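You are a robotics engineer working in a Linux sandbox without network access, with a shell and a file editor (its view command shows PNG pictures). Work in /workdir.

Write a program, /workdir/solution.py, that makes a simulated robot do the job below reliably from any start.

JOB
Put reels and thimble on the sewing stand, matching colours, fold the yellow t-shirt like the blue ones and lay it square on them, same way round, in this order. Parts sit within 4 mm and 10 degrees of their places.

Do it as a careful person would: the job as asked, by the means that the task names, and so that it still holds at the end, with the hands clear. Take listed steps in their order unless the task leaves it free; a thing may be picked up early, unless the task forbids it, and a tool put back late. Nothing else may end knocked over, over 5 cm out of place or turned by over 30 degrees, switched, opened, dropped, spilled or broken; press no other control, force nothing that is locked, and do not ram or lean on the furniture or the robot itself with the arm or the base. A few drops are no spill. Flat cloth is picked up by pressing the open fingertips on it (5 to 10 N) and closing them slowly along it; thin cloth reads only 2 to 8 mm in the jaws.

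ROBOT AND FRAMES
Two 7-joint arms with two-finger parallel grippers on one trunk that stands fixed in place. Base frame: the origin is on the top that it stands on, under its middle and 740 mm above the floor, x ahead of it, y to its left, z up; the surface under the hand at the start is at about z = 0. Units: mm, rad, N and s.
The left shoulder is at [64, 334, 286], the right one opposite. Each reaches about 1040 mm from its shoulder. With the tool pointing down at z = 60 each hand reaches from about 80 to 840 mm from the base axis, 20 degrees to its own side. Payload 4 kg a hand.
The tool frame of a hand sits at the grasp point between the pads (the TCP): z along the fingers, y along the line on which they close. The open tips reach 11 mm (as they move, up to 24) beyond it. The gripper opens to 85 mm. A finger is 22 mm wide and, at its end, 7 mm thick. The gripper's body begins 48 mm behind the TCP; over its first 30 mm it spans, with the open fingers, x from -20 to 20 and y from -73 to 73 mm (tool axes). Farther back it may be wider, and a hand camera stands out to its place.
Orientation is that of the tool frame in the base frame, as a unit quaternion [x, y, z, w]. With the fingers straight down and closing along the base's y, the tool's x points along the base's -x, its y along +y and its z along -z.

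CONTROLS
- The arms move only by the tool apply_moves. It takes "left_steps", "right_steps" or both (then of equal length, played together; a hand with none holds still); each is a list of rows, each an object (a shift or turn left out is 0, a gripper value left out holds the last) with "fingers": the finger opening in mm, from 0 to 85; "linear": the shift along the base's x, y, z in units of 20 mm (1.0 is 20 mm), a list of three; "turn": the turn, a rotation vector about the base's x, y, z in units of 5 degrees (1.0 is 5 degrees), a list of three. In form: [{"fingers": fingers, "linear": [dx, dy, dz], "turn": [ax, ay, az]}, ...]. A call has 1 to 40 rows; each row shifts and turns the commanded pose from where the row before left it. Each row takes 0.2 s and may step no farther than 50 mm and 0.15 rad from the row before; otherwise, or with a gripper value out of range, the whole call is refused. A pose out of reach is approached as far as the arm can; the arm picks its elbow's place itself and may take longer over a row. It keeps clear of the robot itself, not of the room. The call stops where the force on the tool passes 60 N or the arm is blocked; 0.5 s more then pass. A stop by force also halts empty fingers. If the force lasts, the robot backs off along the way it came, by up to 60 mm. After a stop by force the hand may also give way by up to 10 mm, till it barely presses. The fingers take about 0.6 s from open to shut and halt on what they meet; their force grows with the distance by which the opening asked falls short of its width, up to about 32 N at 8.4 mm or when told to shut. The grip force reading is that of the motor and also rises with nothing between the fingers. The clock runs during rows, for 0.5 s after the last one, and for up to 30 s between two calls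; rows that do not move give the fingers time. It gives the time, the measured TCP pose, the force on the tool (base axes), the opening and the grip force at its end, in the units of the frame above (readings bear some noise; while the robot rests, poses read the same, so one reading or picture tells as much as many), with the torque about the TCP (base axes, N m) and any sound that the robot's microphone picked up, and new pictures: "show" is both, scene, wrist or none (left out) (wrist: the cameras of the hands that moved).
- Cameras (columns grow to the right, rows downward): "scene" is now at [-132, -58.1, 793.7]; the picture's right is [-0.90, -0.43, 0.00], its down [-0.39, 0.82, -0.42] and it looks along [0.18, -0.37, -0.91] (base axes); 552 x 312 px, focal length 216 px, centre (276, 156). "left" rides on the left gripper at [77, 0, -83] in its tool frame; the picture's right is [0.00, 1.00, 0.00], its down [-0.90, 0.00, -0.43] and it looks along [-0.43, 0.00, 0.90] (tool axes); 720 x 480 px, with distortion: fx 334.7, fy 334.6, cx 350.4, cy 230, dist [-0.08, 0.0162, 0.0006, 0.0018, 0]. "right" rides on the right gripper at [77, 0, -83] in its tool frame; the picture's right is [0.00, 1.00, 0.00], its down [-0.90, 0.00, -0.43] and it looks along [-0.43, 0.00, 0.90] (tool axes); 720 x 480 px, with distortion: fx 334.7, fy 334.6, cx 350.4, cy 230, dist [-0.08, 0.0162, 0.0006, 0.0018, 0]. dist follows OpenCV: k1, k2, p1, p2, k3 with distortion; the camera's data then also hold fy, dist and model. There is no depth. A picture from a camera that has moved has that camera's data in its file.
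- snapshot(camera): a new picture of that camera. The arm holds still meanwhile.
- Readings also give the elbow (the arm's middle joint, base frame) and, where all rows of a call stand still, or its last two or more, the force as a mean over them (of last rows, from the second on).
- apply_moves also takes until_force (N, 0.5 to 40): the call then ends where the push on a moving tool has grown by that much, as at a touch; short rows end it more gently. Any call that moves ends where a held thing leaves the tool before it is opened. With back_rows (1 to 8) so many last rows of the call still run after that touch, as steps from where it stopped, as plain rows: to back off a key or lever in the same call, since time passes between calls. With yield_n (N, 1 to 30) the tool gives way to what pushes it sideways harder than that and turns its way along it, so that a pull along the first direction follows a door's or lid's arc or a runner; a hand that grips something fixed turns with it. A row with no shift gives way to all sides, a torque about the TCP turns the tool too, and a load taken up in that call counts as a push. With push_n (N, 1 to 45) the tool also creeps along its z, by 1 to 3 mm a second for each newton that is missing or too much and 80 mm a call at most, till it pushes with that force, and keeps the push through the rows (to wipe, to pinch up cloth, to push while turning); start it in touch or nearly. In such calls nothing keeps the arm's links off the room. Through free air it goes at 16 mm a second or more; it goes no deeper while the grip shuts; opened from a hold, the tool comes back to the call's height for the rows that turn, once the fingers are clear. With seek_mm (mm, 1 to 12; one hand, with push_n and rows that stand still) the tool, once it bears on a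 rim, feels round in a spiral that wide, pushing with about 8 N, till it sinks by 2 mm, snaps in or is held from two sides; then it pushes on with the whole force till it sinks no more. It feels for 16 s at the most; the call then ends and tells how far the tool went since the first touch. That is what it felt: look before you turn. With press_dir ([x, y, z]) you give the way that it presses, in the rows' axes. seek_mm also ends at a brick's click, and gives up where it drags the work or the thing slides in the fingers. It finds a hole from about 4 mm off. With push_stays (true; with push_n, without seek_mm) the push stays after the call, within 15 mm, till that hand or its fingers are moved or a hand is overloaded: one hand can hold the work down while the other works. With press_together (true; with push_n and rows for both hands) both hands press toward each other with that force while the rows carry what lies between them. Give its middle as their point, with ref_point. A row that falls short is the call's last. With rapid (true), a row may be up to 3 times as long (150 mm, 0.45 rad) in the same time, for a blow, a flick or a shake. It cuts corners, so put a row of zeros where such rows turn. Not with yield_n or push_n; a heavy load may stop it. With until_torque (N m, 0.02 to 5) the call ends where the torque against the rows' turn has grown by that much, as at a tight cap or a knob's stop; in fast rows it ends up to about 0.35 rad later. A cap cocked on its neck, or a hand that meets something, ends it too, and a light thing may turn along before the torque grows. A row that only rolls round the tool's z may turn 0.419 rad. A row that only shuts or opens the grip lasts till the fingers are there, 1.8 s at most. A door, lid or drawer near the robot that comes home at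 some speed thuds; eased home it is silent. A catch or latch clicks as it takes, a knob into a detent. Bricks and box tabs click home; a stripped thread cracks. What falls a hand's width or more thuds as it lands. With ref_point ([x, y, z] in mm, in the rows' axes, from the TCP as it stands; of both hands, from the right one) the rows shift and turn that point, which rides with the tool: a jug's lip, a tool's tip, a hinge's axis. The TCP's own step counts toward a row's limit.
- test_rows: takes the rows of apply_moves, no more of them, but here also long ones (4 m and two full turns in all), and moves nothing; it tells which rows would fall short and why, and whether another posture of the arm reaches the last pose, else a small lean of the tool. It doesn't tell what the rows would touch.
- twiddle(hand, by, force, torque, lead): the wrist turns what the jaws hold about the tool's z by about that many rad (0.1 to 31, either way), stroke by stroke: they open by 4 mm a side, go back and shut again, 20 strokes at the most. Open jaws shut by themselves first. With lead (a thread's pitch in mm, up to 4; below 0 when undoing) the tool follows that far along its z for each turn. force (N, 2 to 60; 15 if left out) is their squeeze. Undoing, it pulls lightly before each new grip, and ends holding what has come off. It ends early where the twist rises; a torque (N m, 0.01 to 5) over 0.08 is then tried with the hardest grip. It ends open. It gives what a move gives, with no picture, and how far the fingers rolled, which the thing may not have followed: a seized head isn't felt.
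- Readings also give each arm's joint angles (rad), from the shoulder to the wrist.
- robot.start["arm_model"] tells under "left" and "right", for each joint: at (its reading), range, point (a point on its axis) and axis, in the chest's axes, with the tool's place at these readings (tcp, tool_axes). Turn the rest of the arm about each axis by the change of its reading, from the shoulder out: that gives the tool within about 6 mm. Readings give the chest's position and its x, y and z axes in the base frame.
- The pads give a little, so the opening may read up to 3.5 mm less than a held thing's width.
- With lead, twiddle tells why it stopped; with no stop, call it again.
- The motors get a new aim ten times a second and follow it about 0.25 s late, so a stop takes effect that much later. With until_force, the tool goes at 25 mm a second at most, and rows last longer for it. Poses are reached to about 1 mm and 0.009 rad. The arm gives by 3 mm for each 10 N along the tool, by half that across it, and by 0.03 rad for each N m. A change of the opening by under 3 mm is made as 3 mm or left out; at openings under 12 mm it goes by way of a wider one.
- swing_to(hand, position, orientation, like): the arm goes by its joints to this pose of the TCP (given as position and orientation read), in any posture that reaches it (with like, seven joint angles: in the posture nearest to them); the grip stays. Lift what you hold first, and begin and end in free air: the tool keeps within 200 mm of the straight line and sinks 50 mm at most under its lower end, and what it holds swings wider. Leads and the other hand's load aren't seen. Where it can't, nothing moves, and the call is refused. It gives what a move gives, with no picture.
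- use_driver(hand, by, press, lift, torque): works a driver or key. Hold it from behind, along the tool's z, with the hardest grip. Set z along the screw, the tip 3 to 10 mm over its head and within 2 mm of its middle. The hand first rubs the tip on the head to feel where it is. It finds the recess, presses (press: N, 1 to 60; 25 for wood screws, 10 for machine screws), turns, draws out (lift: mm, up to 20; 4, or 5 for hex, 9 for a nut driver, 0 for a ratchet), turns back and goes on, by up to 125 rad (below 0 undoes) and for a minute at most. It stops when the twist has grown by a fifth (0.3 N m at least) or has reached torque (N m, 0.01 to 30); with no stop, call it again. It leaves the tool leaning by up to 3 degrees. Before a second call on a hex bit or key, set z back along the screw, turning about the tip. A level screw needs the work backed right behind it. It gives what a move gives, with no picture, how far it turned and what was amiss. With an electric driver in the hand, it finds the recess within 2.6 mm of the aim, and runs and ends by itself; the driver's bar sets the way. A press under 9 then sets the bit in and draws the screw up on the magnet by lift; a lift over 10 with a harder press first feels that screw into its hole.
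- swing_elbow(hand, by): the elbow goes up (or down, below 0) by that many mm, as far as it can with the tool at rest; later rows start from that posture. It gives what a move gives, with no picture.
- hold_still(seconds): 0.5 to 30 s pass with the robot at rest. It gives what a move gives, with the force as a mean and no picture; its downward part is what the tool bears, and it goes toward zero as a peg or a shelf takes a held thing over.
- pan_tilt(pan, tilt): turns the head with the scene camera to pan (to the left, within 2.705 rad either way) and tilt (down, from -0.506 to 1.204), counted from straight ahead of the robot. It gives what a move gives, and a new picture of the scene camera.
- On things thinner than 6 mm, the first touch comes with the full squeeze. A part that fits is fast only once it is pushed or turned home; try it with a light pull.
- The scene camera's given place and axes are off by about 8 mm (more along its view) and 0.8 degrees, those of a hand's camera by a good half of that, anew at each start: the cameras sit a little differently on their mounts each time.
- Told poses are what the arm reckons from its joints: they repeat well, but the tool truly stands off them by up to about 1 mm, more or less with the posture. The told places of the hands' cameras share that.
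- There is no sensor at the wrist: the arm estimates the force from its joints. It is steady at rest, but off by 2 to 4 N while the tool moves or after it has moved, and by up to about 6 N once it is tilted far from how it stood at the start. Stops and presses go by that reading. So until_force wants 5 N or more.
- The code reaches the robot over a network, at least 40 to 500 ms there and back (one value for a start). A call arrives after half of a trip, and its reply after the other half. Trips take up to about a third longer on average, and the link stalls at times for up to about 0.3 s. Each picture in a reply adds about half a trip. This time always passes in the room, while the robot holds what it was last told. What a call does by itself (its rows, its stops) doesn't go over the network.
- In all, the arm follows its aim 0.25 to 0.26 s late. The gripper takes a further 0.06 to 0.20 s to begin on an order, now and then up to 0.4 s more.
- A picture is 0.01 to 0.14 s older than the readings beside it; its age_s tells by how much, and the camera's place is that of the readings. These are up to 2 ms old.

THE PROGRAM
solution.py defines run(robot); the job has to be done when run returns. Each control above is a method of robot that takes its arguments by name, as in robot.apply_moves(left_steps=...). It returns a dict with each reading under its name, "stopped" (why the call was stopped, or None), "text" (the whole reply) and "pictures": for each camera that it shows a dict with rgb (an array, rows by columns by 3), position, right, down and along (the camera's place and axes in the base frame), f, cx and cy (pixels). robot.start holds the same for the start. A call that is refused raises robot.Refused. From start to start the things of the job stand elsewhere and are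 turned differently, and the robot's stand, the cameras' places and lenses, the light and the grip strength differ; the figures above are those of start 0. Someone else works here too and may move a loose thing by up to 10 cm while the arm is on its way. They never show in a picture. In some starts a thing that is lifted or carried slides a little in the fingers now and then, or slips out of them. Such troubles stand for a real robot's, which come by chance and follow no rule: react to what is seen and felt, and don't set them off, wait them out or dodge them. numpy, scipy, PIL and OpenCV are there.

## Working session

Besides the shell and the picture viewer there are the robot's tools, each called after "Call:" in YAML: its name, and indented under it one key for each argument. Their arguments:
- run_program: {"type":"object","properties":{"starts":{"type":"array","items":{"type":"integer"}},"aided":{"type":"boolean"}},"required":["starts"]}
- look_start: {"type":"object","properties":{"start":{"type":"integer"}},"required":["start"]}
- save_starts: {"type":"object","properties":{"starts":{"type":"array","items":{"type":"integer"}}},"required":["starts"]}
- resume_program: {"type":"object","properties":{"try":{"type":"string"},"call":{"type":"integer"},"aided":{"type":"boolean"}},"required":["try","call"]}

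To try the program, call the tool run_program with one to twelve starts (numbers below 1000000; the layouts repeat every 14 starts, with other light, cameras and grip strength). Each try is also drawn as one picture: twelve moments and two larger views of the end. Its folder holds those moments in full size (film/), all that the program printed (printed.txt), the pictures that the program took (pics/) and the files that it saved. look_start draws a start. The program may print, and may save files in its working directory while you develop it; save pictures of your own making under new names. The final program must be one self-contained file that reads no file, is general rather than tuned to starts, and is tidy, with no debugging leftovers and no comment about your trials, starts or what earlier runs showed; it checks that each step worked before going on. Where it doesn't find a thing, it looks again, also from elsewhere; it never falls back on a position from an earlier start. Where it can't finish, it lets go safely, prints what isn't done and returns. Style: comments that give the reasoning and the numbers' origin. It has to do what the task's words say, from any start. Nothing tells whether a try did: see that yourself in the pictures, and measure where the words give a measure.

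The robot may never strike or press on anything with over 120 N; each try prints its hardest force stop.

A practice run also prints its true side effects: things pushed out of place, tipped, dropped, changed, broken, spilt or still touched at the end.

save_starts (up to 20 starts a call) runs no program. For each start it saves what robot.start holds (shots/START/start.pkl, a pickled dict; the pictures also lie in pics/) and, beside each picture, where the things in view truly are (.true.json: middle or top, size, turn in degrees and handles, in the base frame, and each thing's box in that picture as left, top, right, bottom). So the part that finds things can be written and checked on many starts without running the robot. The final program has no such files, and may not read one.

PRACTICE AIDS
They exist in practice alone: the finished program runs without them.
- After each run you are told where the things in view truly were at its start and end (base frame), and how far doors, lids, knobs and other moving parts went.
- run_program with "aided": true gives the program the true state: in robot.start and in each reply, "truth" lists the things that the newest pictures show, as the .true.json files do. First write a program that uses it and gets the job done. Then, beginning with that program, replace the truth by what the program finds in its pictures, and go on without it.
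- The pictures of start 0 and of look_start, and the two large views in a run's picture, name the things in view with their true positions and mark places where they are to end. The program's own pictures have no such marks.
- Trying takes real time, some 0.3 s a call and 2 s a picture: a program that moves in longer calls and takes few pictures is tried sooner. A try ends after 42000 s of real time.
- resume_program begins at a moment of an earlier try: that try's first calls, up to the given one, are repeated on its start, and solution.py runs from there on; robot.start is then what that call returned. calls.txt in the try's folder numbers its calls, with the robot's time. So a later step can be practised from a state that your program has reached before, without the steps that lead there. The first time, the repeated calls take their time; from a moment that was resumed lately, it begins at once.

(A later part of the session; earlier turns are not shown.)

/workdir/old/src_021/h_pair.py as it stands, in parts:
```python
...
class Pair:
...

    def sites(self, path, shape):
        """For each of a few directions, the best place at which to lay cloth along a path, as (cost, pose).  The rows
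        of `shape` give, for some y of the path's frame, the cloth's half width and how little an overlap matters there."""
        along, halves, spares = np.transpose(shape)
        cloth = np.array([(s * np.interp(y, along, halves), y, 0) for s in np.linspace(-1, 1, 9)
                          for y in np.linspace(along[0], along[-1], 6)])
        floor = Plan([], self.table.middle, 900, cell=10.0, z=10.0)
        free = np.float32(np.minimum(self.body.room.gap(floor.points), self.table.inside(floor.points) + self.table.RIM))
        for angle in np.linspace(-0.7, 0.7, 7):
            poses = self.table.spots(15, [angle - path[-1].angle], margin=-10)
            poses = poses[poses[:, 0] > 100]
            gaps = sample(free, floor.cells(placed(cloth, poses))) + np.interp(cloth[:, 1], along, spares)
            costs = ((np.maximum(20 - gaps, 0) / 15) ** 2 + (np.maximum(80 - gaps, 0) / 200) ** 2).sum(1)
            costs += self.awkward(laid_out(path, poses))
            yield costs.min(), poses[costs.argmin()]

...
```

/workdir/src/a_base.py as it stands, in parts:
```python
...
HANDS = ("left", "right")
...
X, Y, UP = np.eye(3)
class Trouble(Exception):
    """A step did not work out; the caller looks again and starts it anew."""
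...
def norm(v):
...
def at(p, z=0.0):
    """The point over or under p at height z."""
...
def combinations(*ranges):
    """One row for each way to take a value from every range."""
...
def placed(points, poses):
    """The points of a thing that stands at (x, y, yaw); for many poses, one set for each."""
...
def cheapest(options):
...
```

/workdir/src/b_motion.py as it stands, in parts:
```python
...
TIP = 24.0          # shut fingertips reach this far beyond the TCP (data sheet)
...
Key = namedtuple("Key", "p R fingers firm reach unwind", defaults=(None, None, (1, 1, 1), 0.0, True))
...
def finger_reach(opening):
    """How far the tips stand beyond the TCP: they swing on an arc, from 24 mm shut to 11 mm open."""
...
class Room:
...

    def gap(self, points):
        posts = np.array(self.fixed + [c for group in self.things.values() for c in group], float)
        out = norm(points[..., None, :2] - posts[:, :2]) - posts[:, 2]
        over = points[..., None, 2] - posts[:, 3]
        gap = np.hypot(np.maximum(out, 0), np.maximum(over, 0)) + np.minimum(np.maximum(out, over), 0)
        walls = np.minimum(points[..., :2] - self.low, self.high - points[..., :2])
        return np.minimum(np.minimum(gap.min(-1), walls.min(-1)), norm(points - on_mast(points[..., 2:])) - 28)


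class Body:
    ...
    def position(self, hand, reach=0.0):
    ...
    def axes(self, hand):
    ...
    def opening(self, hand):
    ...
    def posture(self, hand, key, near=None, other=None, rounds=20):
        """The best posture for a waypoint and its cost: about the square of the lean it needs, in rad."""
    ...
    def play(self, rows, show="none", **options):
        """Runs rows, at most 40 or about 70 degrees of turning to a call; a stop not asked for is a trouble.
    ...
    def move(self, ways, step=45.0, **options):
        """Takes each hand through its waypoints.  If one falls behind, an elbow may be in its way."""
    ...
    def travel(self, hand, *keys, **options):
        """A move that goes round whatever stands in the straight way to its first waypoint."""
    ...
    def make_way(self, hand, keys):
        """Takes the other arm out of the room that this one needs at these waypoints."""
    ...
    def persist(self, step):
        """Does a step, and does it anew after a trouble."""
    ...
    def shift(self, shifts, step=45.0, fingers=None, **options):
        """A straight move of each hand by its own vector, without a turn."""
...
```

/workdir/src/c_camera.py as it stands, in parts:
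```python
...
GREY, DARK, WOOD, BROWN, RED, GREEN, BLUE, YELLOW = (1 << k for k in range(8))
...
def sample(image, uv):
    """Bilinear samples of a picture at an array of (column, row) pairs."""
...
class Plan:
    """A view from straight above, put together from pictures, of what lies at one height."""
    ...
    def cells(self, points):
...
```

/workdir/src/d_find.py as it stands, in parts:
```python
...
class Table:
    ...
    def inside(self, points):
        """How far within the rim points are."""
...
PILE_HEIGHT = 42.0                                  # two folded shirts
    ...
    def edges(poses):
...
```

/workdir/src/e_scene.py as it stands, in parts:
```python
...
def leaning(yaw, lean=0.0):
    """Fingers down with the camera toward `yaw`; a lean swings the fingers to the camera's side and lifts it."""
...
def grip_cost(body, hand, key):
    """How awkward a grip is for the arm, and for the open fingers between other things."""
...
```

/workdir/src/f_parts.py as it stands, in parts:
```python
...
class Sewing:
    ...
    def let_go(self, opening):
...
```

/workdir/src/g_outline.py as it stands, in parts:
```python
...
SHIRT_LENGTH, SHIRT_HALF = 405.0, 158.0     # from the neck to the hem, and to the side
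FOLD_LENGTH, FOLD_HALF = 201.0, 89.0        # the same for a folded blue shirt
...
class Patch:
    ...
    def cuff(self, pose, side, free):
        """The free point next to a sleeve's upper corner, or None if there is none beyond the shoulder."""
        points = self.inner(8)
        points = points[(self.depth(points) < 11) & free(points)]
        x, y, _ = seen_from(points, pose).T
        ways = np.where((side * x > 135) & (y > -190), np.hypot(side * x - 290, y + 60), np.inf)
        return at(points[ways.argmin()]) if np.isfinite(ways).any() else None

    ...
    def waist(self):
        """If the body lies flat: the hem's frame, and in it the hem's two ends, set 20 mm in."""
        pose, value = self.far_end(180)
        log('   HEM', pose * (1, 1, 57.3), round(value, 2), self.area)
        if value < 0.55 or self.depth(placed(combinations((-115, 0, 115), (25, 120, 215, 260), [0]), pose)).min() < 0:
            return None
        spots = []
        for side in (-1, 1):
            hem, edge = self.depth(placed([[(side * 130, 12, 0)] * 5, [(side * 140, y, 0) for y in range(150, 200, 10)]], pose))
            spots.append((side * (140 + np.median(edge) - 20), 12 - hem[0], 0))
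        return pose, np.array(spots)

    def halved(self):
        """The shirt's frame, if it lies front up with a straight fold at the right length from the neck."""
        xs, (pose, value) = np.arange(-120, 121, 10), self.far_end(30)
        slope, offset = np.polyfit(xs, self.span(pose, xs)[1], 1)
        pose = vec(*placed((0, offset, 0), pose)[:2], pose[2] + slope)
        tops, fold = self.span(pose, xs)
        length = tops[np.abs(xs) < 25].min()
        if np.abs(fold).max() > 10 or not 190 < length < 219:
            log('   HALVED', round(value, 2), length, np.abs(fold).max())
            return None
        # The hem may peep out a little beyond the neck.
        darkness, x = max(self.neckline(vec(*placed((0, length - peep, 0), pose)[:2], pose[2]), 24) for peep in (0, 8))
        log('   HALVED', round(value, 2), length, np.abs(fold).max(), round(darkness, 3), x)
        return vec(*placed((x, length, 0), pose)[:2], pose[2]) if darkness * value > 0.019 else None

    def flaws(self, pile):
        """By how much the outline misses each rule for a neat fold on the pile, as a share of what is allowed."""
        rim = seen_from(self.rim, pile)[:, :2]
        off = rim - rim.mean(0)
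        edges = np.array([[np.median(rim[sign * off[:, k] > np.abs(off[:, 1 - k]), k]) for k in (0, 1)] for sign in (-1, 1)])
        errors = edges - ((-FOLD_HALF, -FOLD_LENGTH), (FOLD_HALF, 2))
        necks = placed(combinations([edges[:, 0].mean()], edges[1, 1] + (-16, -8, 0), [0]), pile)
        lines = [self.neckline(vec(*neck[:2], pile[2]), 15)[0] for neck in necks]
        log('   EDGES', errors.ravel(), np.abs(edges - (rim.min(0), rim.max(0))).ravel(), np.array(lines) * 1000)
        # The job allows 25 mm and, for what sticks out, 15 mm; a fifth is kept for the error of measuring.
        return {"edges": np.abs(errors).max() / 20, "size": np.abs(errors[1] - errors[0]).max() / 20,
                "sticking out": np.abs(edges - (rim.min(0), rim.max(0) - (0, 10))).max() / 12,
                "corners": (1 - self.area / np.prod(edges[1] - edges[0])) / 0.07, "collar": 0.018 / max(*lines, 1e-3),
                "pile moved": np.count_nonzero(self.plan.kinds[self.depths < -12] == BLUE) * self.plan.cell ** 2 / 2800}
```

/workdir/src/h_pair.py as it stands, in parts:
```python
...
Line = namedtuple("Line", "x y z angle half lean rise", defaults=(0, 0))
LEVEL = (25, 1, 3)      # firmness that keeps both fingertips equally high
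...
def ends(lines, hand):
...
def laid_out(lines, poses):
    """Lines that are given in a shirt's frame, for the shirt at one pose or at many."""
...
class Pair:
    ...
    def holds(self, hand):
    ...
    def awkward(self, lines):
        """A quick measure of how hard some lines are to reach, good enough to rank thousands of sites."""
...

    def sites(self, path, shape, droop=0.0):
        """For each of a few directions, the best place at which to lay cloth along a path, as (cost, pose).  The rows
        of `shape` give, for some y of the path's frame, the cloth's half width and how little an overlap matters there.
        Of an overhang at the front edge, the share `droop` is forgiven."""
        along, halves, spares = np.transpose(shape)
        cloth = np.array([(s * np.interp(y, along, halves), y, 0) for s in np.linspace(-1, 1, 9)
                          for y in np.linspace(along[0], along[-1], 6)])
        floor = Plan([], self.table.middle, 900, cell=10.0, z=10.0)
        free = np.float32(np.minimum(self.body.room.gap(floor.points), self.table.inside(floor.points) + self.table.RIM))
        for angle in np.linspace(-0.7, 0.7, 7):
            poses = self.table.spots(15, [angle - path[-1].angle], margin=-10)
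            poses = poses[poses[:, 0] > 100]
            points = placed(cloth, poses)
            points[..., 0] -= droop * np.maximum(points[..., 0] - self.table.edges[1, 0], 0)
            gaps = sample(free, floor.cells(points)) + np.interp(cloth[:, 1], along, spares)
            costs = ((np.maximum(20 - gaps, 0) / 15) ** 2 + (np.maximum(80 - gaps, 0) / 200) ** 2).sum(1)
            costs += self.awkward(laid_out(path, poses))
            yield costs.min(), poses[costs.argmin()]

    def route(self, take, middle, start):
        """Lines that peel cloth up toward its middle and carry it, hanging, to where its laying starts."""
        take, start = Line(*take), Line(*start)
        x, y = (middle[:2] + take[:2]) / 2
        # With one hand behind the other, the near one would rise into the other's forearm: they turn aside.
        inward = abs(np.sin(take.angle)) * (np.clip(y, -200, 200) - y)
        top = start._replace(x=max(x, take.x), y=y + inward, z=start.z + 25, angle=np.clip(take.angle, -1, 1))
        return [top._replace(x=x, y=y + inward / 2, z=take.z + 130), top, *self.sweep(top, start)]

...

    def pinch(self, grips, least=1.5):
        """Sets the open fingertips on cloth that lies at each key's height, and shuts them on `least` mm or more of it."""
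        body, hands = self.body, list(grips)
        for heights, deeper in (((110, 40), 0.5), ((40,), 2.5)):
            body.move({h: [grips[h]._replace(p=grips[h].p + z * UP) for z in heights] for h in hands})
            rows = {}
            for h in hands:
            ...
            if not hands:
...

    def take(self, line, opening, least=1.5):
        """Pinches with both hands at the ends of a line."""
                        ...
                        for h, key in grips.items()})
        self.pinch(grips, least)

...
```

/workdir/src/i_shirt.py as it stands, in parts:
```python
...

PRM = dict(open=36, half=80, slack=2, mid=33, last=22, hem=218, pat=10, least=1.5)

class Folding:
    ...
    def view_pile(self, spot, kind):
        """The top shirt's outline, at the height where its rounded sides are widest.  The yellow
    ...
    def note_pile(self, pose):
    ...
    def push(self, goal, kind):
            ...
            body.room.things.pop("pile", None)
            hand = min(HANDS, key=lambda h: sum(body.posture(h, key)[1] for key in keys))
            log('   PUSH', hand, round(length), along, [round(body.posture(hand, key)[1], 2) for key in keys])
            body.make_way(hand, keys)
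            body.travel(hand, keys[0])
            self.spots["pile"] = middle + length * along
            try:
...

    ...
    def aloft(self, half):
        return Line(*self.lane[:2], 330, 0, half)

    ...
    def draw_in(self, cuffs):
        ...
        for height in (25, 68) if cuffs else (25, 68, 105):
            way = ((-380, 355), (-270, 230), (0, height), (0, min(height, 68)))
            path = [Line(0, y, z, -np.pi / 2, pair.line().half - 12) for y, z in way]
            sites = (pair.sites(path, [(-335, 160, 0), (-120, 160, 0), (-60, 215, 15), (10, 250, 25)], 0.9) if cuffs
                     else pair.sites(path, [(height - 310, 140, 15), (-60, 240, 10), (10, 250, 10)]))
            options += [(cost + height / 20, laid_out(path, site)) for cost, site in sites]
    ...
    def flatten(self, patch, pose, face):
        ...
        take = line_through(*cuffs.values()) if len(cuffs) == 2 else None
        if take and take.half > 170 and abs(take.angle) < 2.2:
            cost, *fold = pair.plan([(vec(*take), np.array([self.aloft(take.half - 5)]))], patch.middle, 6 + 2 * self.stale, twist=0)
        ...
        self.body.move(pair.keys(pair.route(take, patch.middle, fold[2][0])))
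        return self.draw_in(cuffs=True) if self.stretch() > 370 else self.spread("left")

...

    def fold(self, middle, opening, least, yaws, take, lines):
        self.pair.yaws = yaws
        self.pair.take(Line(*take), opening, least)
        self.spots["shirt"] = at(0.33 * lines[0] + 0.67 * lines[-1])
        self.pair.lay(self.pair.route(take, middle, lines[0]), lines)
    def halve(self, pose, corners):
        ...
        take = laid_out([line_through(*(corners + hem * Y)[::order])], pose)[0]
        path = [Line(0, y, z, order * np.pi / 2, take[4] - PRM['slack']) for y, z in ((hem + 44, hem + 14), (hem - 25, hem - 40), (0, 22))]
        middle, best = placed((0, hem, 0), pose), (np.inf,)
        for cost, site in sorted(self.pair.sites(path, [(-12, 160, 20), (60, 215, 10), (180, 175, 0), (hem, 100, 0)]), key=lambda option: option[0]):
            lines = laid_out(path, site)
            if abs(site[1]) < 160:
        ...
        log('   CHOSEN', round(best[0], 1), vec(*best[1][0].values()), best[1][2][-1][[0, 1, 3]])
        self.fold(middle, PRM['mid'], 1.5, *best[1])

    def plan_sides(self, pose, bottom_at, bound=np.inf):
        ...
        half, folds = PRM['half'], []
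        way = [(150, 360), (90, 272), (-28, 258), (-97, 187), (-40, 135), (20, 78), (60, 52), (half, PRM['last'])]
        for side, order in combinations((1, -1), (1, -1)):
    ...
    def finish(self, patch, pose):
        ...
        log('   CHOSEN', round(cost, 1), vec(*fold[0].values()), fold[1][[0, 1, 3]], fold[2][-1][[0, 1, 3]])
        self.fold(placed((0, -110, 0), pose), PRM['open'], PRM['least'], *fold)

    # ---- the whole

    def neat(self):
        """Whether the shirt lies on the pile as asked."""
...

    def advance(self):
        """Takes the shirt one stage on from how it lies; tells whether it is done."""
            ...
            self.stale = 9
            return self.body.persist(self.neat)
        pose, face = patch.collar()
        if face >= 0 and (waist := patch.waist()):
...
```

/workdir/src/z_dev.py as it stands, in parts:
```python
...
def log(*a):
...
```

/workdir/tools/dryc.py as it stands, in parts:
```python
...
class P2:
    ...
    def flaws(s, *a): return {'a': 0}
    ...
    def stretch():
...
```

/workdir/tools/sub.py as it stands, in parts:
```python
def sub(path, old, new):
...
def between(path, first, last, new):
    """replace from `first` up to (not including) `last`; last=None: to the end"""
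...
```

```bash
cd /workdir && cat > /tmp/e.py <<'E'
exec(open('tools/sub.py').read())
sub('b_motion', '''    def gap(self, points):
        posts = np.array(self.fixed + [c for group in self.things.values() for c in group], float)
''', '''    def gap(self, points, without=None):
        posts = np.array(self.fixed + [c for name, group in self.things.items() if name != without for c in group], float)
''')
between('h_pair', '        floor = Plan([], self.table.middle', '    def route', '''        # Cloth may brush the pile, but on its way down it must not sweep what could tip or be dragged along.
        down = np.linspace(path[0], path[-1], 5)
        swept = np.linspace(ends(down, "left"), ends(down, "right"), 5).reshape(-1, 3) * (1, 1, 0.2)
        floor, gap = Plan([], self.table.middle, 900, cell=10.0, z=10.0), self.body.room.gap
        free = np.float32(np.minimum(gap(floor.points), self.table.inside(floor.points) + self.table.RIM))
        for angle in np.linspace(-0.7, 0.7, 7):
            poses = self.table.spots(15, [angle - path[-1].angle], margin=-10)
            poses = poses[poses[:, 0] > 100]
            points = placed(cloth, poses)
            points[..., 0] -= droop * np.maximum(points[..., 0] - self.table.edges[1, 0], 0)
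            gaps = sample(free, floor.cells(points)) + np.interp(cloth[:, 1], along, spares)
            costs = ((np.maximum(20 - gaps, 0) / 15) ** 2 + (np.maximum(80 - gaps, 0) / 200) ** 2).sum(1)
            costs += ((np.maximum(30 - gap(placed(swept, poses), "pile"), 0) / 12) ** 2).sum(1)
            costs += self.awkward(laid_out([*path, 0.75 * down[-1] + 0.25 * down[-2]], poses))
            yield costs.min(), poses[costs.argmin()]

''')
between('h_pair', '    def pinch(', '    def take', '''    def pinch(self, grips, press=0.5, least=None):
        """Sets the open fingertips on cloth that lies at each key's height, and shuts them.  Their lowest corner
        aims `press` mm under that height; the arm gives 1 mm to 3 N.  A hand may have a `least` width to catch."""
        body, hands = self.body, list(grips)
        for heights, deeper in (((110, 40), press), ((40,), press + 2)):
            body.move({h: [grips[h]._replace(p=grips[h].p + z * UP) for z in heights] for h in hands})
            rows = {}
            for h in hands:
                depth = body.position(h, TIP - deeper)[2] - 11 * abs(body.axes(h)[2, 0]) - grips[h].p[2]
                rises = [-0.4 * depth] * 2 + [-0.1 * depth] * 2 + [0.05] * 6 + [5] * 2
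                rows[h] = [{"linear": [0, 0, float(rise) / 20], "fingers": grips[h].fingers * (k < 5)} for k, rise in enumerate(rises)]
            body.play(rows)
            hands = [h for h in hands if not self.holds(h) or body.opening(h) < (least or {}).get(h, 1.5)]
            if not hands:
                return
        if not all(self.holds(h) for h in grips):
            self.let_go(grips)
            raise Trouble("the fingers shut on nothing")

''')
sub('h_pair', 'def take(self, line, opening, least=1.5):', 'def take(self, line, opening, **how):')
sub('h_pair', 'self.pinch(grips, least)', 'self.pinch(grips, **how)')
sub('g_outline', '(25, 120, 215, 260)', '(25, 120, 215, 302)')
sub('g_outline', '190 < length < 219', '190 < length < 223')
sub('g_outline', 'np.hypot(side * x - 290, y + 60)', "np.hypot(side * x - PRM['aim'][0], y - PRM['aim'][1])")
sub('g_outline', '"size": np.abs(errors[1] - errors[0]).max() / 20', '"size": np.abs(errors[1] - errors[0] - 5).max() / 16')
sub('i_shirt', "PRM = dict(open=36, half=80, slack=2, mid=33, last=22, hem=218, pat=10, least=1.5)",
    "PRM = dict(open=36, half=86, end=78, mid=30, hem=218, least=3.8, press=3.5, aim=(215, -30))")
sub('i_shirt', "PRM['slack']", "2")
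sub('i_shirt', "(half, PRM['last'])", "(PRM['end'], 22)")
sub('i_shirt', "take.half > 170", "take.half > 145")
sub('i_shirt', "self.stretch() > 370", "self.stretch() > 320")
sub('i_shirt', '''    def fold(self, middle, opening, least, yaws, take, lines):
        self.pair.yaws = yaws
        self.pair.take(Line(*take), opening, least)
''', '''    def fold(self, middle, yaws, take, lines, **how):
        self.pair.yaws = yaws
        self.pair.take(Line(*take), **how)
''')
sub('i_shirt', "self.fold(middle, PRM['mid'], 1.5, *best[1])", "self.fold(middle, *best[1], opening=PRM['mid'])")
sub('i_shirt', "        self.fold(placed((0, -110, 0), pose), PRM['open'], PRM['least'], *fold)\n",
'''        # The hand at the shoulder has to catch the hem under it too; two layers read up to 3.6 mm, four more.
        shoulder = min(HANDS, key=lambda h: norm(ends(fold[1], h) - at(pose)))
        self.fold(placed((0, -110, 0), pose), *fold, opening=PRM['open'], press=PRM['press'], least={shoulder: PRM['least']})

    def pat(self):
        """Presses the springy side folds flat with the open fingertips."""
        body, spots = self.body, placed(combinations((-66, 66), (-150, -60), [PILE_HEIGHT + 63]), self.pile)
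        options = [[Key(spot, leaning(self.pile[2] + yaw), 60, LEVEL, finger_reach(60)) for spot in spots] for yaw in (0, np.pi)]
        _, hand, keys = cheapest((sum(grip_cost(body, h, key) for key in keys), h, keys) for h in HANDS for keys in options)
        body.make_way(hand, keys)
        body.travel(hand, keys[0]._replace(p=keys[0].p + 50 * UP))
        for key in keys:
            body.move({hand: key})
            body.shift({hand: -66 * UP}, step=5, until_force=12)
            body.shift({hand: (key.p - body.position(hand, key.reach))[2] * UP}, step=22)
''')
between('i_shirt', '    def neat(', '    def advance', '''    def neat(self, leeway):
        """Whether the shirt lies on the pile as asked."""
        patch = self.body.persist(lambda: self.view_pile(placed((0, -FOLD_LENGTH / 2, 0), self.pile), YELLOW))
        self.spots["shirt"], flaws = patch.middle, patch.flaws(self.pile)
        log('   NEAT', {k: round(float(v), 2) for k, v in flaws.items()})
        return max(flaws.values()) < 1 + leeway

''')
sub('i_shirt', '''            return self.body.persist(self.neat)
''', '''            if not self.neat(0.2):
                return False
            self.body.persist(self.pat)
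            return self.neat(0.05)
''')
sub('i_shirt', '''            hand = min(HANDS, key=lambda h: sum(body.posture(h, key)[1] for key in keys))
''', '''            cost, hand = min((sum(body.posture(h, key)[1] for key in keys), h) for h in HANDS)
''')
sub('i_shirt', '''            body.make_way(hand, keys)
            body.travel(hand, keys[0])
            self.spots["pile"] = middle''', '''            self.note_pile(self.pile)
            if cost > 2:
                return
            body.make_way(hand, keys)
            body.travel(hand, keys[0])
            del body.room.things["pile"]
            self.spots["pile"] = middle''')
E
python3 /tmp/e.py && cat /tmp/dry2.sh tools/dryc.py /tmp/pg.py | cut -c1-260; grep -n "things\[" src/f_parts.py
```

```text
cd /workdir; a=("$@"); n=$(( (${#a[@]} + 1) / 2 ))
(LOG=1 python3 tools/dryc.py "${a[@]:0:n}" > /tmp/d1.txt 2>&1; cp pics/m.png /tmp/d1.png) & 
(sed 's#^grid(T, \(.*\))$#grid(T, 5, "/tmp/d2.png")#' tools/dryc.py > /tmp/dryc2.py; LOG=1 python3 /tmp/dryc2.py "${a[@]:n}" > /tmp/d2.txt 2>&1); wait
cat /tmp/d1.txt /tmp/d2.txt | python3 -c "
import sys,re
for l in sys.stdin:
    m = re.match(r'(\d+:\d)', l)
    if m: print('\n'+m.group(1), end=' ')
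    if 'CHOSEN' in l: print('C'+l.split('CHOSEN')[1].strip(), end=' ')
    if 'SITE' in l: print('S'+l.split(']',1)[1].split('0.    0. ]')[0].replace('  ',' ').strip(), end=' ')
    m = re.match(r'\s+((grab|spread|flatten|out|halve|finish|TROUBLE)[^;]*);', l)
    if m: print('|', m.group(1), end=' ')
    if 'Error' in l: print(l)
"
"""dry run of the cloth moves with a made-up shirt"""
exec(open('/workdir/tools/lib.py').read()); exec(open('/workdir/tools/fake.py').read()); exec(open('/workdir/tools/wdraw.py').read())
W = pickle.load(open('/workdir/tools/worlds.pkl', 'rb')); T = []
if not os.environ.get('LOG'): log = lambda *a: None
PRM.update(eval(os.environ.get('PRM', '{}')))
class P2:
    def __init__(s, views, middle, kind, *a): s.points = END[0] + ring(3)
    def depth(s, p): return p[:, 0] * 0 + 40
    def inner(s, d): return s.points
    def span(s, pose, x): return [-7], [-205]
    def flaws(s, *a): return {'a': 0}
    rim = np.zeros((3, 3))
    middle = np.zeros(3)
SKIRT = -mirrored((SHIRT_HALF, 0), (SHIRT_HALF, -180)); Patch = P2; END = [0]
FULL = np.vstack([mirrored((52, 11), (150, -39), (245, -99), (205, -165)), [(160, -171, 0), (155, -209, 0), (-155, -209, 0), (-160, -171, 0)]])
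for arg in sys.argv[1:]:
    s, v = map(int, arg.split(':')); w = W[s]; f = Fake(s); t0 = time.time()
    rp = f.reply; f.reply = lambda text='': dict(rp(text), pictures={} if os.environ.get('LOG') == '2' else {h: None for h in HANDS})
    sc = Scene.__new__(Scene); b = sc.body = Body(f); sc.eyes = Eyes.__new__(Eyes); sc.eyes.view = lambda *a: None
    sc.table = tb = Table.__new__(Table); tb.edges, tb.walls, tb.middle = w['edges'], w['walls'], at(w['edges'].mean(0))
    b.room.low, b.room.high = tb.walls; b.room.things = dict(w['things']); f.room = b.room
    b.room.things['stand'] = [(*w['things']['stand'][0][:2], 72, 90)]
    sc.survey(); f.t = 0; f.bad = []
    if os.environ.get('LOG'):
        cl = b.call
        def call(c, **k):
            r = cl(c, **k); who = [x.name for x in traceback.extract_stack() if x.name not in ('call', 'play', 'move', 'shift', 'grip', 'travel', 'raise_elbow')][-1]
            print(c[:5], who, len(k.get('left_steps', k.get('right_steps', []))), round(f.t), *[f'{np.int_(b.position(h)).tolist()} {np.round(b.joints(h), 1).tolist()}'.replace(', ', ',') for h in HANDS], r['text'][6:].replace('\n', ' ')); return r
        b.call = call
    sc.cloth = {'shirt': np.mean(w['things']['shirt'], 0)}; F = Folding(sc)
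    F.note_pile(w['pile'].copy()); heap = F.roughly('shirt'); im, px = draw_world(dict(w, things=b.room.things))
    def poly(P, c): cv2.polylines(im, [np.int32([px(p) for p in P])], True, c)
    LAY = []; lay = F.pair.lay; F.pair.lay = lambda r, L: (LAY.append(L), lay(r, L))
    tr = F.trail
    def trail(hand, length): END[0] = F.lane - SIDE[hand] * (20 if length < 400 else 220) * Y; return tr(hand, length)
    F.trail = trail
    def stretch():
        b.move(F.pair.keys([F.aloft(252 if not LAY else 208)])); return 500
    F.stretch = stretch
    def stage(n):
        print(' ', n, round(f.t), *f.bad, end=';'); f.bad = []
    print(arg, end='')
    try:
        sc.look_at(at(placed((0, -103, 0), F.pile), 42), 0, 400, aims=(.2, .2)); F.find_pile = lambda *a: F.note_pile(F.pile + at(F.spots['pile'] - placed((0, -FOLD_LENGTH / 2, 0), F.pile))); F.prepare(); stage('out'); sc.overlook(heap); poly([F.lane + 230 * Y
        h = F.grab(P2(0, 0, 0)); stage('grab'); F.spread(h); stage('spread')
        L = LAY[-1]; u = unit(at(L[-1] - L[0])); sd = (1, -1)[v % 2]; vv = np.cross(UP, u) * sd; m = at(L[-1]); cut = 0.8 * (L[-2][2] - 25)
        poly([m + 255 * vv, m - 255 * vv, m - 110 * vv - (280 - cut) * u, m + 90 * vv - (220 - cut) * u], (255, 255, 0))
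        neck = m + 95 * vv - (205 - cut) * u; pose = vec(*neck[:2], bearing(-0.79 * u + 0.61 * vv) - np.pi / 2); p = P2(0, 0, 0); p.middle = m - 120 * u
        p.cuff = lambda pose, out, free: placed((out * 238, -76, 0), pose); n = len(LAY)
        sc.overlook(F.spots['shirt']); F.flatten(p, pose, 1 if np.sin(pose[2]) > 0 else -1); stage('flatten'); poly(placed(FULL, pose), (0, 255, 255))
        L = LAY[-1]; u = unit(at(L[-1] - L[0])); pose = vec(*(at(L[-1]) - (330 - 0.8 * (L[-2][2] - 25)) * u)[:2], bearing(u) - np.pi / 2); poly(placed(SKIRT, pose), (0, 128, 255))
        sc.overlook(F.spots['shirt']); F.halve(pose, np.array([(-138, 0, 0), (138, 0, 0)], float)); stage('halve')
        L = LAY[-1]; u = unit(at(L[0] - L[-1])); pose = vec(*(at(L[-1]) + 201 * u)[:2], bearing(u) - np.pi / 2); poly(placed(FULL, pose), (255, 0, 255))
        sc.overlook(F.spots['shirt']); F.neat(); F.finish(p, pose); stage('finish'); F.neat(); F.push(F.home, YELLOW); stage('out'); L = LAY[-1]
        for h, c in zip(HANDS, ((255, 0, 0), (0, 255, 0))): cv2.circle(im, px(ends(L[-1], h)), 4, c, -1)
    except Trouble as e: stage('TROUBLE ' + str(e))
    print(' cpu', round(time.time() - t0)); T.append(text(im[:, 60:], arg))
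grid(T, 5 if len(T) != 12 else 4)
exec(open('/workdir/tools/dryc.py').read().split("for arg in sys.argv")[0])
s = int(sys.argv[1]); w = W[s]; f = Fake(s)
rp = f.reply; f.reply = lambda text='': dict(rp(text), pictures={h: None for h in HANDS})
sc = Scene.__new__(Scene); b = sc.body = Body(f); sc.eyes = Eyes.__new__(Eyes); sc.eyes.view = lambda *a: None
sc.table = tb = Table.__new__(Table); tb.edges, tb.walls, tb.middle = w['edges'], w['walls'], at(w['edges'].mean(0))
b.room.low, b.room.high = tb.walls; b.room.things = dict(w['things']); f.room = b.room
b.room.things['stand'] = [(*w['things']['stand'][0][:2], 72, 90)]
sc.cloth = {'shirt': np.mean(w['things']['shirt'], 0)}; F = Folding(sc); F.roughly('shirt'); F.note_pile(w['pile'].copy()); home = F.spots['pile']
print(s, home, w['pile'][2] * 57.3, b.room.things['stand'], tb.edges.ravel())
sc.overlook(vec(260, 0, 0))
for goal in eval(sys.argv[2]):
    F.note_pile(w['pile'] + at(vec(*goal, 0) - home))
    for neck in ((149, 6, np.pi / 2),):
        cost, yaws, take, lay = F.plan_sides(vec(*neck), lambda x: -205)
        grips, keys = F.pair.keys([take], yaws, 30), F.pair.keys([*F.pair.route(take, placed((0, -110, 0), neck), lay[0]), *lay[1::2]], yaws)
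        P = {h: b.joints(h) for h in HANDS}; cs = []
        for ks in zip(*[grips[h] + keys[h] for h in HANDS]):
            P, c = b._postures(P, dict(zip(HANDS, ks))); cs.append(c)
            if os.environ.get('V'):
                for h, k in zip(HANDS, ks):
                    e = b._strain(h, P[h][None], k, b.balls(OTHER[h], P[OTHER[h]]))[0]
                    print('   ', h[0], np.int_(k.p), np.int_(b.balls(h, P[h])[6]), P[h], 'pos', round(norm(e[:3]), 1), 'tw', e[3:6], 'lim', round(norm(e[6:13]), 1), 'el', round(e[13], 1), 'room', {int(i): round(float(e[14 + i]), 1) for i in np.flatnonzero(e[14
        print(goal, round(cost, 1), vec(*yaws.values()), take[[0, 1, 3]], lay[-1][[0, 1, 3]], vec(*cs), flush=True)
65:        self.body.room.things["sewing"] = things
```

```bash
cd /workdir && sed -i 's/F.neat(); F.finish(p, pose); stage(.finish.); F.neat();/F.neat(0); F.finish(p, pose); stage("finish"); F.neat(0); F.pat(); stage("pat"); F.neat(0);/; s/placed((out \* 238, -76, 0), pose)/placed((out * 193, -72, 0), pose)/; s/252 if not LAY else 208/272 if not LAY else 205/' tools/dryc.py && sed -i 's/|finish|/|finish|pat|/' /tmp/dry2.sh && time bash /tmp/dry2.sh 7:0 5:0 4:0 10:0 3:0 7:1 5:1 4:1 11:0 9:0 && python3 -c "
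import cv2,numpy as np
cv2.imwrite('/workdir/pics/m.png',np.vstack([cv2.imread('/tmp/d1.png'),cv2.imread('/tmp/d2.png')]))"
```

```text
7:0 | out 4 | grab 32 S18.3 [255.5 21.5 25.  0. 260. | spread 55 C0.8 -0.66 S10.5 [240.5 -53.5 25.  0.2 193. | flatten 78 C6.4 [-1.6 -1.6] [ 570.5 -278.5   -0.5] | halve 97 C6.5 [-1.6 -1.6] [ 451.9 -315.     1.1] [232.7  -6.1  -1.4] | finish 168 | pat 212 | out 226 
5:0 | out 10 | grab 37 S10.4 [ 162.5 -143.5 105.   0.2 260.   0.   0. ] | spread 62 C2.2 -0.42 S9.5 [192.5 -83.5 25.  0.5 193. | flatten 88 C18.4 [-1.6  1.6] [342.5  96.5   0.2] | halve 111 C5.0 [ 1.6 -1.6] [275.3  -7.9  -1.3] [238.5 453.9  -1.4] | finish 169  ARMS 17 13/13 | pat 207 | out 227 
4:0 | out 5 | grab 32 S5.0 [ 256.5 -374.5  68.   0.5 260.   0.   0. ] | spread 55 C0.3 -0.19 S5.2 [ 286.5 -344.5  25.   0.5 193.   0.   0. ] | flatten 77 C4.1 [-1.6 -1.6] [ 496.5 -329.5    0. ] | halve 95 C2.1 [ 1.6 -1.6] [ 407.  -243.5    1.6] [285.5  58.4   1.4] | finish 149 | pat 179 | out 182 
10:0 | out 28 | grab 53 S10.1 [170.5 156.5 105.  -0.2 260. | spread 78 C3.2 -0.89 S9.5 [170.5 -53.5 25.  0.2 193. | flatten 104 C16.9 [-1.6  1.6] [350.5  21.5   0. ] | halve 126 C11.2 [-1.6 -1.6] [261.  -64.5   1.6] [227.8 460.1   1.2] | finish 184 | pat 220 | out 242 
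3:0 | out 5 | grab 31 S4.6 [ 248.5 -366.5  68.   0.5 260.   0.   0. ] | spread 55 C0.1 -0.19 S3.2 [ 233.5 -366.5  25.   0.5 193.   0.   0. ] | flatten 77 C4.4 [-1.6 -1.6] [ 488.5 -321.5    0. ] | halve 95 C3.5 [ 1.6 -1.6] [ 399.  -235.5    1.6] [250.9  66.5   1.5] | finish 154 | pat 183 | out 187 
7:1 | out 4 | grab 32 S18.3 [255.5 21.5 25.  0. 260. | spread 55 C1.2 0.66 S10.5 [240.5 -53.5 25.  0.2 193. | flatten 78 C6.4 [-1.6 -1.6] [ 570.5 -278.5   -0.5] | halve 97 C6.5 [-1.6 -1.6] [ 451.9 -315.     1.1] [232.7  -6.1  -1.4] | finish 167  ARMS -0 6/2 | pat 215 | out 231 
5:1 | out 10 | grab 37 S10.4 [ 162.5 -143.5 105.   0.2 260.   0.   0. ] | spread 62 C5.5 0.89 S9.5 [192.5 -83.5 25.  0.5 193. | flatten 89  ROOM -1 l12@90,54,123 C18.4 [-1.6  1.6] [342.5  96.5   0.2] | halve 112 C5.0 [ 1.6 -1.6] [275.3  -7.9  -1.3] [238.5 453.9  -1.4] | finish 172  ARMS 17 13/13 | pat 210 | out 230 
4:1 | out 5 | grab 32 S5.0 [ 256.5 -374.5  68.   0.5 260.   0.   0. ] | spread 55 C0.1 1.12 S5.2 [ 286.5 -344.5  25.   0.5 193.   0.   0. ] | flatten 82 C4.1 [-1.6 -1.6] [ 496.5 -329.5    0. ] | halve 105 C2.1 [ 1.6 -1.6] [ 407.  -243.5    1.6] [285.5  58.4   1.4] | finish 161 | pat 191 | out 194 
11:0 | out 4 | grab 29 S5.6 [ 147.5 -362.5  68.   0.  260.   0.   0. ] | spread 55 C1.8 -0.66 S6.2 [ 162.5 -317.5  25.   0.2 193.   0.   0. ] | flatten 81 C26.8 [-1.6 -1.6] [ 342.5 -167.5    0.5] | halve 100 C5.8 [1.6 1.6] [ 301.3 -284.6   -1.1] [233.3  18.4  -1.5] | finish 148  ARMS 17 16/15 | pat 191 | out 203 
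9:0 | out 4 | grab 30 S2.1 [ 196.5 -344.5  25.   0.2 260.   0.   0. ] | spread 55  ARMS -8 13/3 C0.6 -0.42 S3.0 [ 226.5 -344.5  25.   0.2 193.   0.   0. ] | flatten 84 C3.1 [-1.6 -1.6] [ 496.5 -344.5    0. ] | halve 106 C2.5 [ 1.6 -1.6] [ 407.  -258.5    1.6] [374.1  67.8   1.2] | finish 160 | pat 189 | out 193 
real	2m20.257s
user	4m30.789s
sys	0m4.322s
```

View /workdir/pics/m.png

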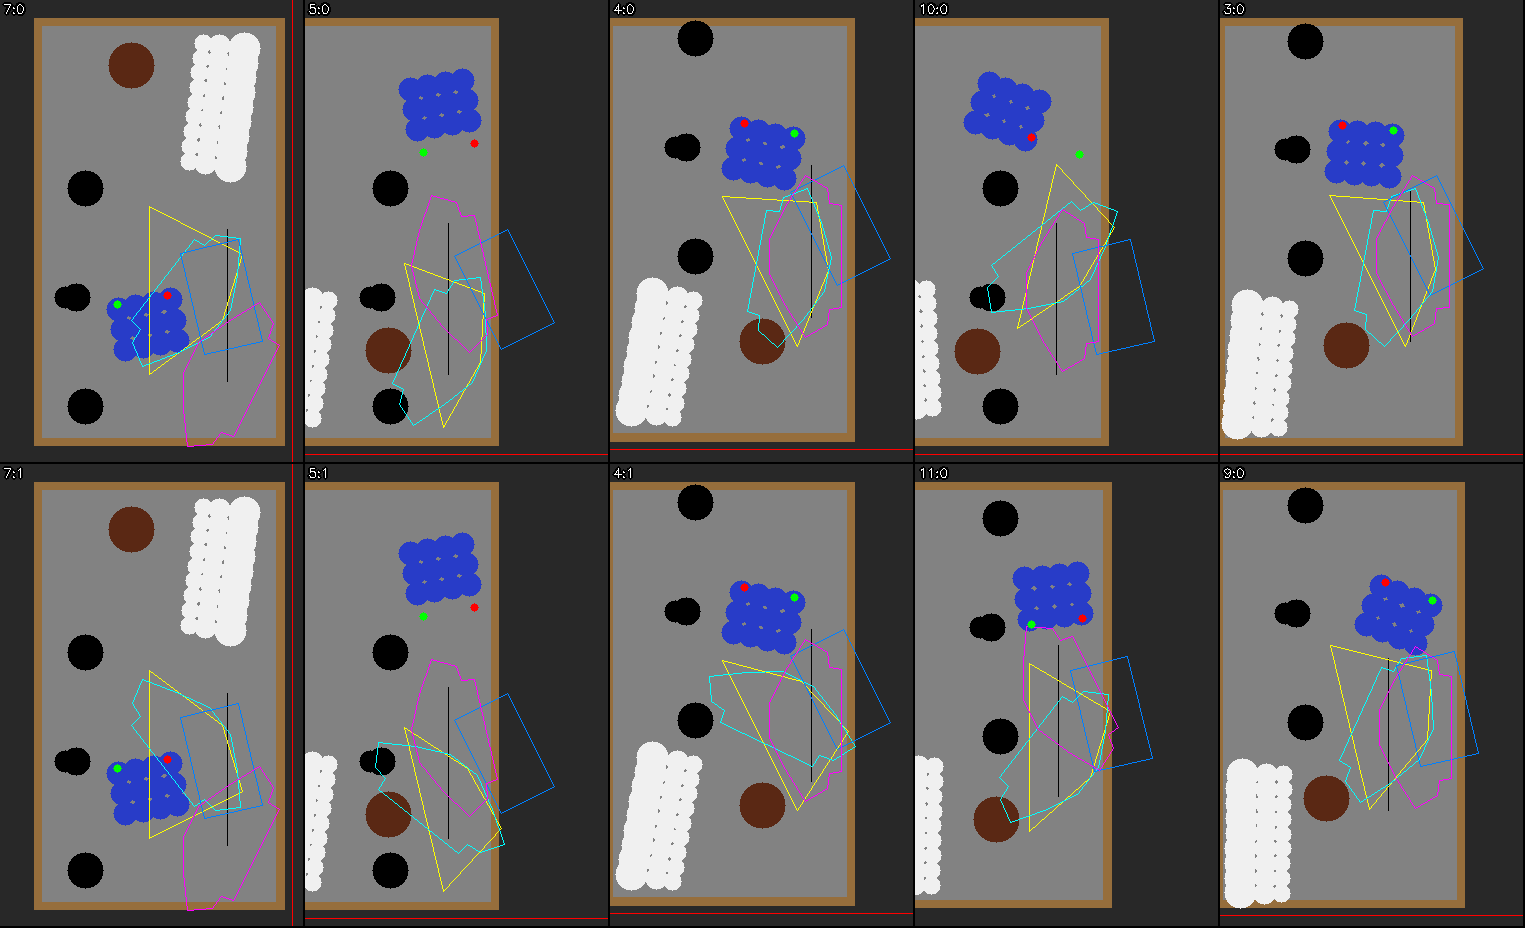

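```bash
cd /workdir && cat > /tmp/e.py <<'E'
exec(open('tools/sub.py').read())
between('h_pair', '    def sites(', '        floor, gap =', '''    def sites(self, path, shape):
        """For each of a few directions, the best place at which to lay cloth along a path, as (cost, pose).
        The rows of `shape` give, for some y of the path's frame: the cloth's half width, by how much it may
        overlap other things, and which share of an overhang at the front edge is forgiven."""
        along, *columns = np.transpose(shape)
        across, ys = combinations(np.linspace(-1, 1, 9), np.linspace(along[0], along[-1], 6)).T
        halves, spares, droop = (np.interp(ys, along, column) for column in columns)
        cloth = np.stack([across * halves, ys, 0 * ys], 1)
        # Cloth may brush the pile, but sagging on its way down it must not sweep what could tip or be dragged along.
        down = np.linspace(path[0], path[-1], 5)
        swept = np.linspace(ends(down[:-1], "left"), ends(down[:-1], "right"), 5, axis=1)
        swept[..., 2] *= (0.7, 0.3, 0.15, 0.3, 0.7)
''')
sub('h_pair', 'sample(free, floor.cells(points)) + np.interp(cloth[:, 1], along, spares)', 'sample(free, floor.cells(points)) + spares')
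sub('h_pair', '"pile"), 0) / 12) ** 2).sum(1)', '"pile"), 0) / 12) ** 2).sum((1, 2))')
sub('i_shirt', '((-380, 355), (-270, 230), (0, height), (0, min(height, 68)))', '((-400, 385) if cuffs else (-370, 345), (-275, 237), (0, height), (0, min(height, 68)))')
sub('i_shirt', '''[(-335, 160, 0), (-120, 160, 0), (-60, 215, 15), (10, 250, 25)], 0.9) if cuffs
                     else pair.sites(path, [(height - 310, 140, 15), (-60, 240, 10), (10, 250, 10)]))''',
'''[(-350, 160, 0, 0.9), (-200, 160, 0, 0.9), (-135, 160, -10, 0), (10, 235, 25, 0)]) if cuffs
                     else pair.sites(path, [(height - 310, 140, 15, 0), (-60, 240, 10, 0), (10, 250, 10, 0)]))''')
sub('i_shirt', 'Line(*self.lane[:2], 330, 0, half)', 'Line(*self.lane[:2], 355, 0, half)')
sub('tools/dryc.py', '(330 - 0.8', '(348 - 0.8')
sub('tools/dryc.py', '(SHIRT_HALF, -180))', '(SHIRT_HALF, -218), (130, -218), (SHIRT_HALF, -245), (200, -245), (200, -348))')
E
python3 /tmp/e.py; time bash /tmp/dry2.sh 7:0 5:0 4:0 10:0 3:0 8:0 0:0 12:0 11:0 6:0 && python3 -c "
import cv2,numpy as np
cv2.imwrite('/workdir/pics/m.png',np.vstack([cv2.imread('/tmp/d1.png'),cv2.imread('/tmp/d2.png')]))"
```

```text
7:0 | out 4 | grab 32 S17.1 [255.5 21.5 25.  0. 260. | spread 55 C0.6 -0.66 S10.6 [180.5 261.5 68.  -0.5 193. | flatten 80 ValueError: not enough values to unpack (expected 3, got 2)


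8:0 | out 3 | grab 25 S2.3 [ 143.5 -321.5  25.   0.  260.   0.   0. ] | spread 49 C2.5 -0.66 S4.5 [ 158.5 -321.5  25.   0.2 193.   0.   0. ] | flatten 77 ValueError: not enough values to unpack (expected 3, got 2)

real	0m10.956s
user	0m17.733s
sys	0m1.009s
```

```bash
cd /workdir && cat > /tmp/e.py <<'E'
exec(open('tools/sub.py').read())
sub('i_shirt', '''        for cost, site in sorted(self.pair.sites(path, [(-12, 160, 20), (60, 215, 10), (180, 175, 0), (hem, 100, 0)]), key=lambda option: option[0]):
''', '''        shape = [(-12, 160, 20, 0), (60, 215, 10, 0), (180, 175, 0, 0), (hem, 100, 0, 0)]
        for cost, site in sorted(self.pair.sites(path, shape), key=lambda option: option[0]):
''')
E
python3 /tmp/e.py; time bash /tmp/dry2.sh 7:0 5:0 4:0 10:0 3:0 8:0 0:0 12:0 11:0 6:0 && python3 -c "
import cv2,numpy as np
cv2.imwrite('/workdir/pics/m.png',np.vstack([cv2.imread('/tmp/d1.png'),cv2.imread('/tmp/d2.png')]))"
```

```text
7:0 | out 4 | grab 32 S17.1 [255.5 21.5 25.  0. 260. | spread 55 C0.6 -0.66 S10.6 [180.5 261.5 68.  -0.5 193. | flatten 80 C7.0 [-1.6  1.6] [525.5 186.5   0.7] | halve 103 C6.5 [1.6 1.6] [401.6 194.6  -0.9] [ 261.1 -159.5    1.8] | finish 155 | pat 203 | out 218 
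5:0 | out 10 | grab 37 S10.4 [ 162.5 -143.5 105.   0.2 260.   0.   0. ] | spread 63 C3.1 -0.42 S10.9 [162.5 -53.5 25.  0.2 193. | flatten 88 C17.7 [-1.6  1.6] [342.5  51.5   0.2] | halve 109 C5.8 [ 1.6 -1.6] [275.3 -52.9  -1.3] [238.5 453.9  -1.4] | finish 168  ARMS 17 13/13 | pat 208 | out 226 
4:0 | out 5 | grab 32 S5.0 [ 256.5 -374.5  68.   0.5 260.   0.   0. ] | spread 55 C0.3 -0.19 S5.5 [ 286.5 -404.5  25.   0.7 193.   0.   0. ] | flatten 79 C3.8 [-1.6 -1.6] [ 496.5 -314.5    0.2] | halve 97 C2.1 [ 1.6 -1.6] [ 389.5 -251.5    1.8] [285.5  58.4   1.4] | finish 146 | pat 175 | out 179 
10:0 | out 28 | grab 53 S10.1 [170.5 156.5 105.  -0.2 260. | spread 79 C3.3 -0.89 S10.9 [170.5 -53.5 25.  0.2 193. | flatten 105 C19.1 [-1.6  1.6] [350.5 -53.5  -0.2] | halve 127 C11.4 [-1.6 -1.6] [ 243.5 -116.5    1.3] [227.8 460.1   1.2] | finish 180 | pat 216 | out 238 
3:0 | out 5 | grab 31 S4.6 [ 248.5 -366.5  68.   0.5 260.   0.   0. ] | spread 55 C0.1 -0.19 S3.5 [ 233.5 -366.5  25.   0.5 193.   0.   0. ] | flatten 78 C4.4 [-1.6 -1.6] [ 488.5 -321.5    0. ] | halve 95 C3.5 [ 1.6 -1.6] [ 399.  -235.5    1.6] [250.9  66.5   1.5] | finish 157 | pat 186 | out 190 
8:0 | out 3 | grab 25 S2.3 [ 143.5 -321.5  25.   0.  260.   0.   0. ] | spread 49 C2.5 -0.66 S4.5 [ 158.5 -321.5  25.   0.2 193.   0.   0. ] | flatten 77 C7.5 [-1.6 -1.6] [ 398.5 -276.5    0.2] | halve 98 C4.5 [1.6 1.6] [ 291.5 -213.5   -1.3] [261.7 141.7  -1.8] | finish 151 | pat 200 | out 214 
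0:0 | out 3 | grab 25 S1.6 [ 155.5 -287.5  25.   0.  260.   0.   0. ] | spread 51 C3.5 -0.66 S2.8 [ 170.5 -317.5  25.   0.2 193.   0.   0. ] | flatten 79 C3.8 [-1.6 -1.6] [ 410.5 -212.5    0.5] | halve 98 C2.3 [ 1.6 -1.6] [ 369.3 -329.6    2. ] [299.4 -10.1   1.2] | finish 141  ARMS -4 6/5  ARMS 11 6/5 | pat 172 | out 180 
12:0 | out 3 | grab 25 S3.7 [ 219.5 -336.5  25.   0.5 260.   0.   0. ] | spread 50 C0.2 -0.19 S2.2 [ 174.5 -306.5  25.   0.2 193.   0.   0. ] | flatten 75 C5.0 [-1.6 -1.6] [ 429.5 -246.5   -0.7] | halve 95 C1.5 [ 1.6 -1.6] [ 305.6 -254.6    0.9] [278.3 -18.8   2.1] | finish 142 | pat 172 | out 176 
11:0 | out 4 | grab 29 S5.6 [ 147.5 -362.5  68.   0.  260.   0.   0. ] | spread 55 C2.4 -0.66 S7.3 [ 162.5 -317.5  25.   0.2 193.   0.   0. ] | flatten 82 C26.5 [-1.6 -1.6] [ 342.5 -167.5    0.5] | halve 101 C5.8 [1.6 1.6] [ 301.3 -284.6   -1.1] [233.3  18.4  -1.5] | finish 148  ARMS 17 16/15 | pat 191 | out 203 
6:0 | out 3 | grab 26 S1.6 [ 144.5 -291.5  25.   0.  260.   0.   0. ] | spread 49 C3.3 -0.66 S2.1 [ 174.5 -321.5  25.   0.2 193.   0.   0. ] | flatten 76  ROOM -10 r15@255,-557,99 C4.4 [-1.6 -1.6] [ 429.5 -171.5    0.7] | halve 94 C4.1 [1.6 1.6] [ 416.4 -294.9   -0.9] [216.3  29.3  -2.1] | finish 148 | pat 193 | out 208 
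real	2m34.911s
user	4m42.568s
sys	0m3.508s
```

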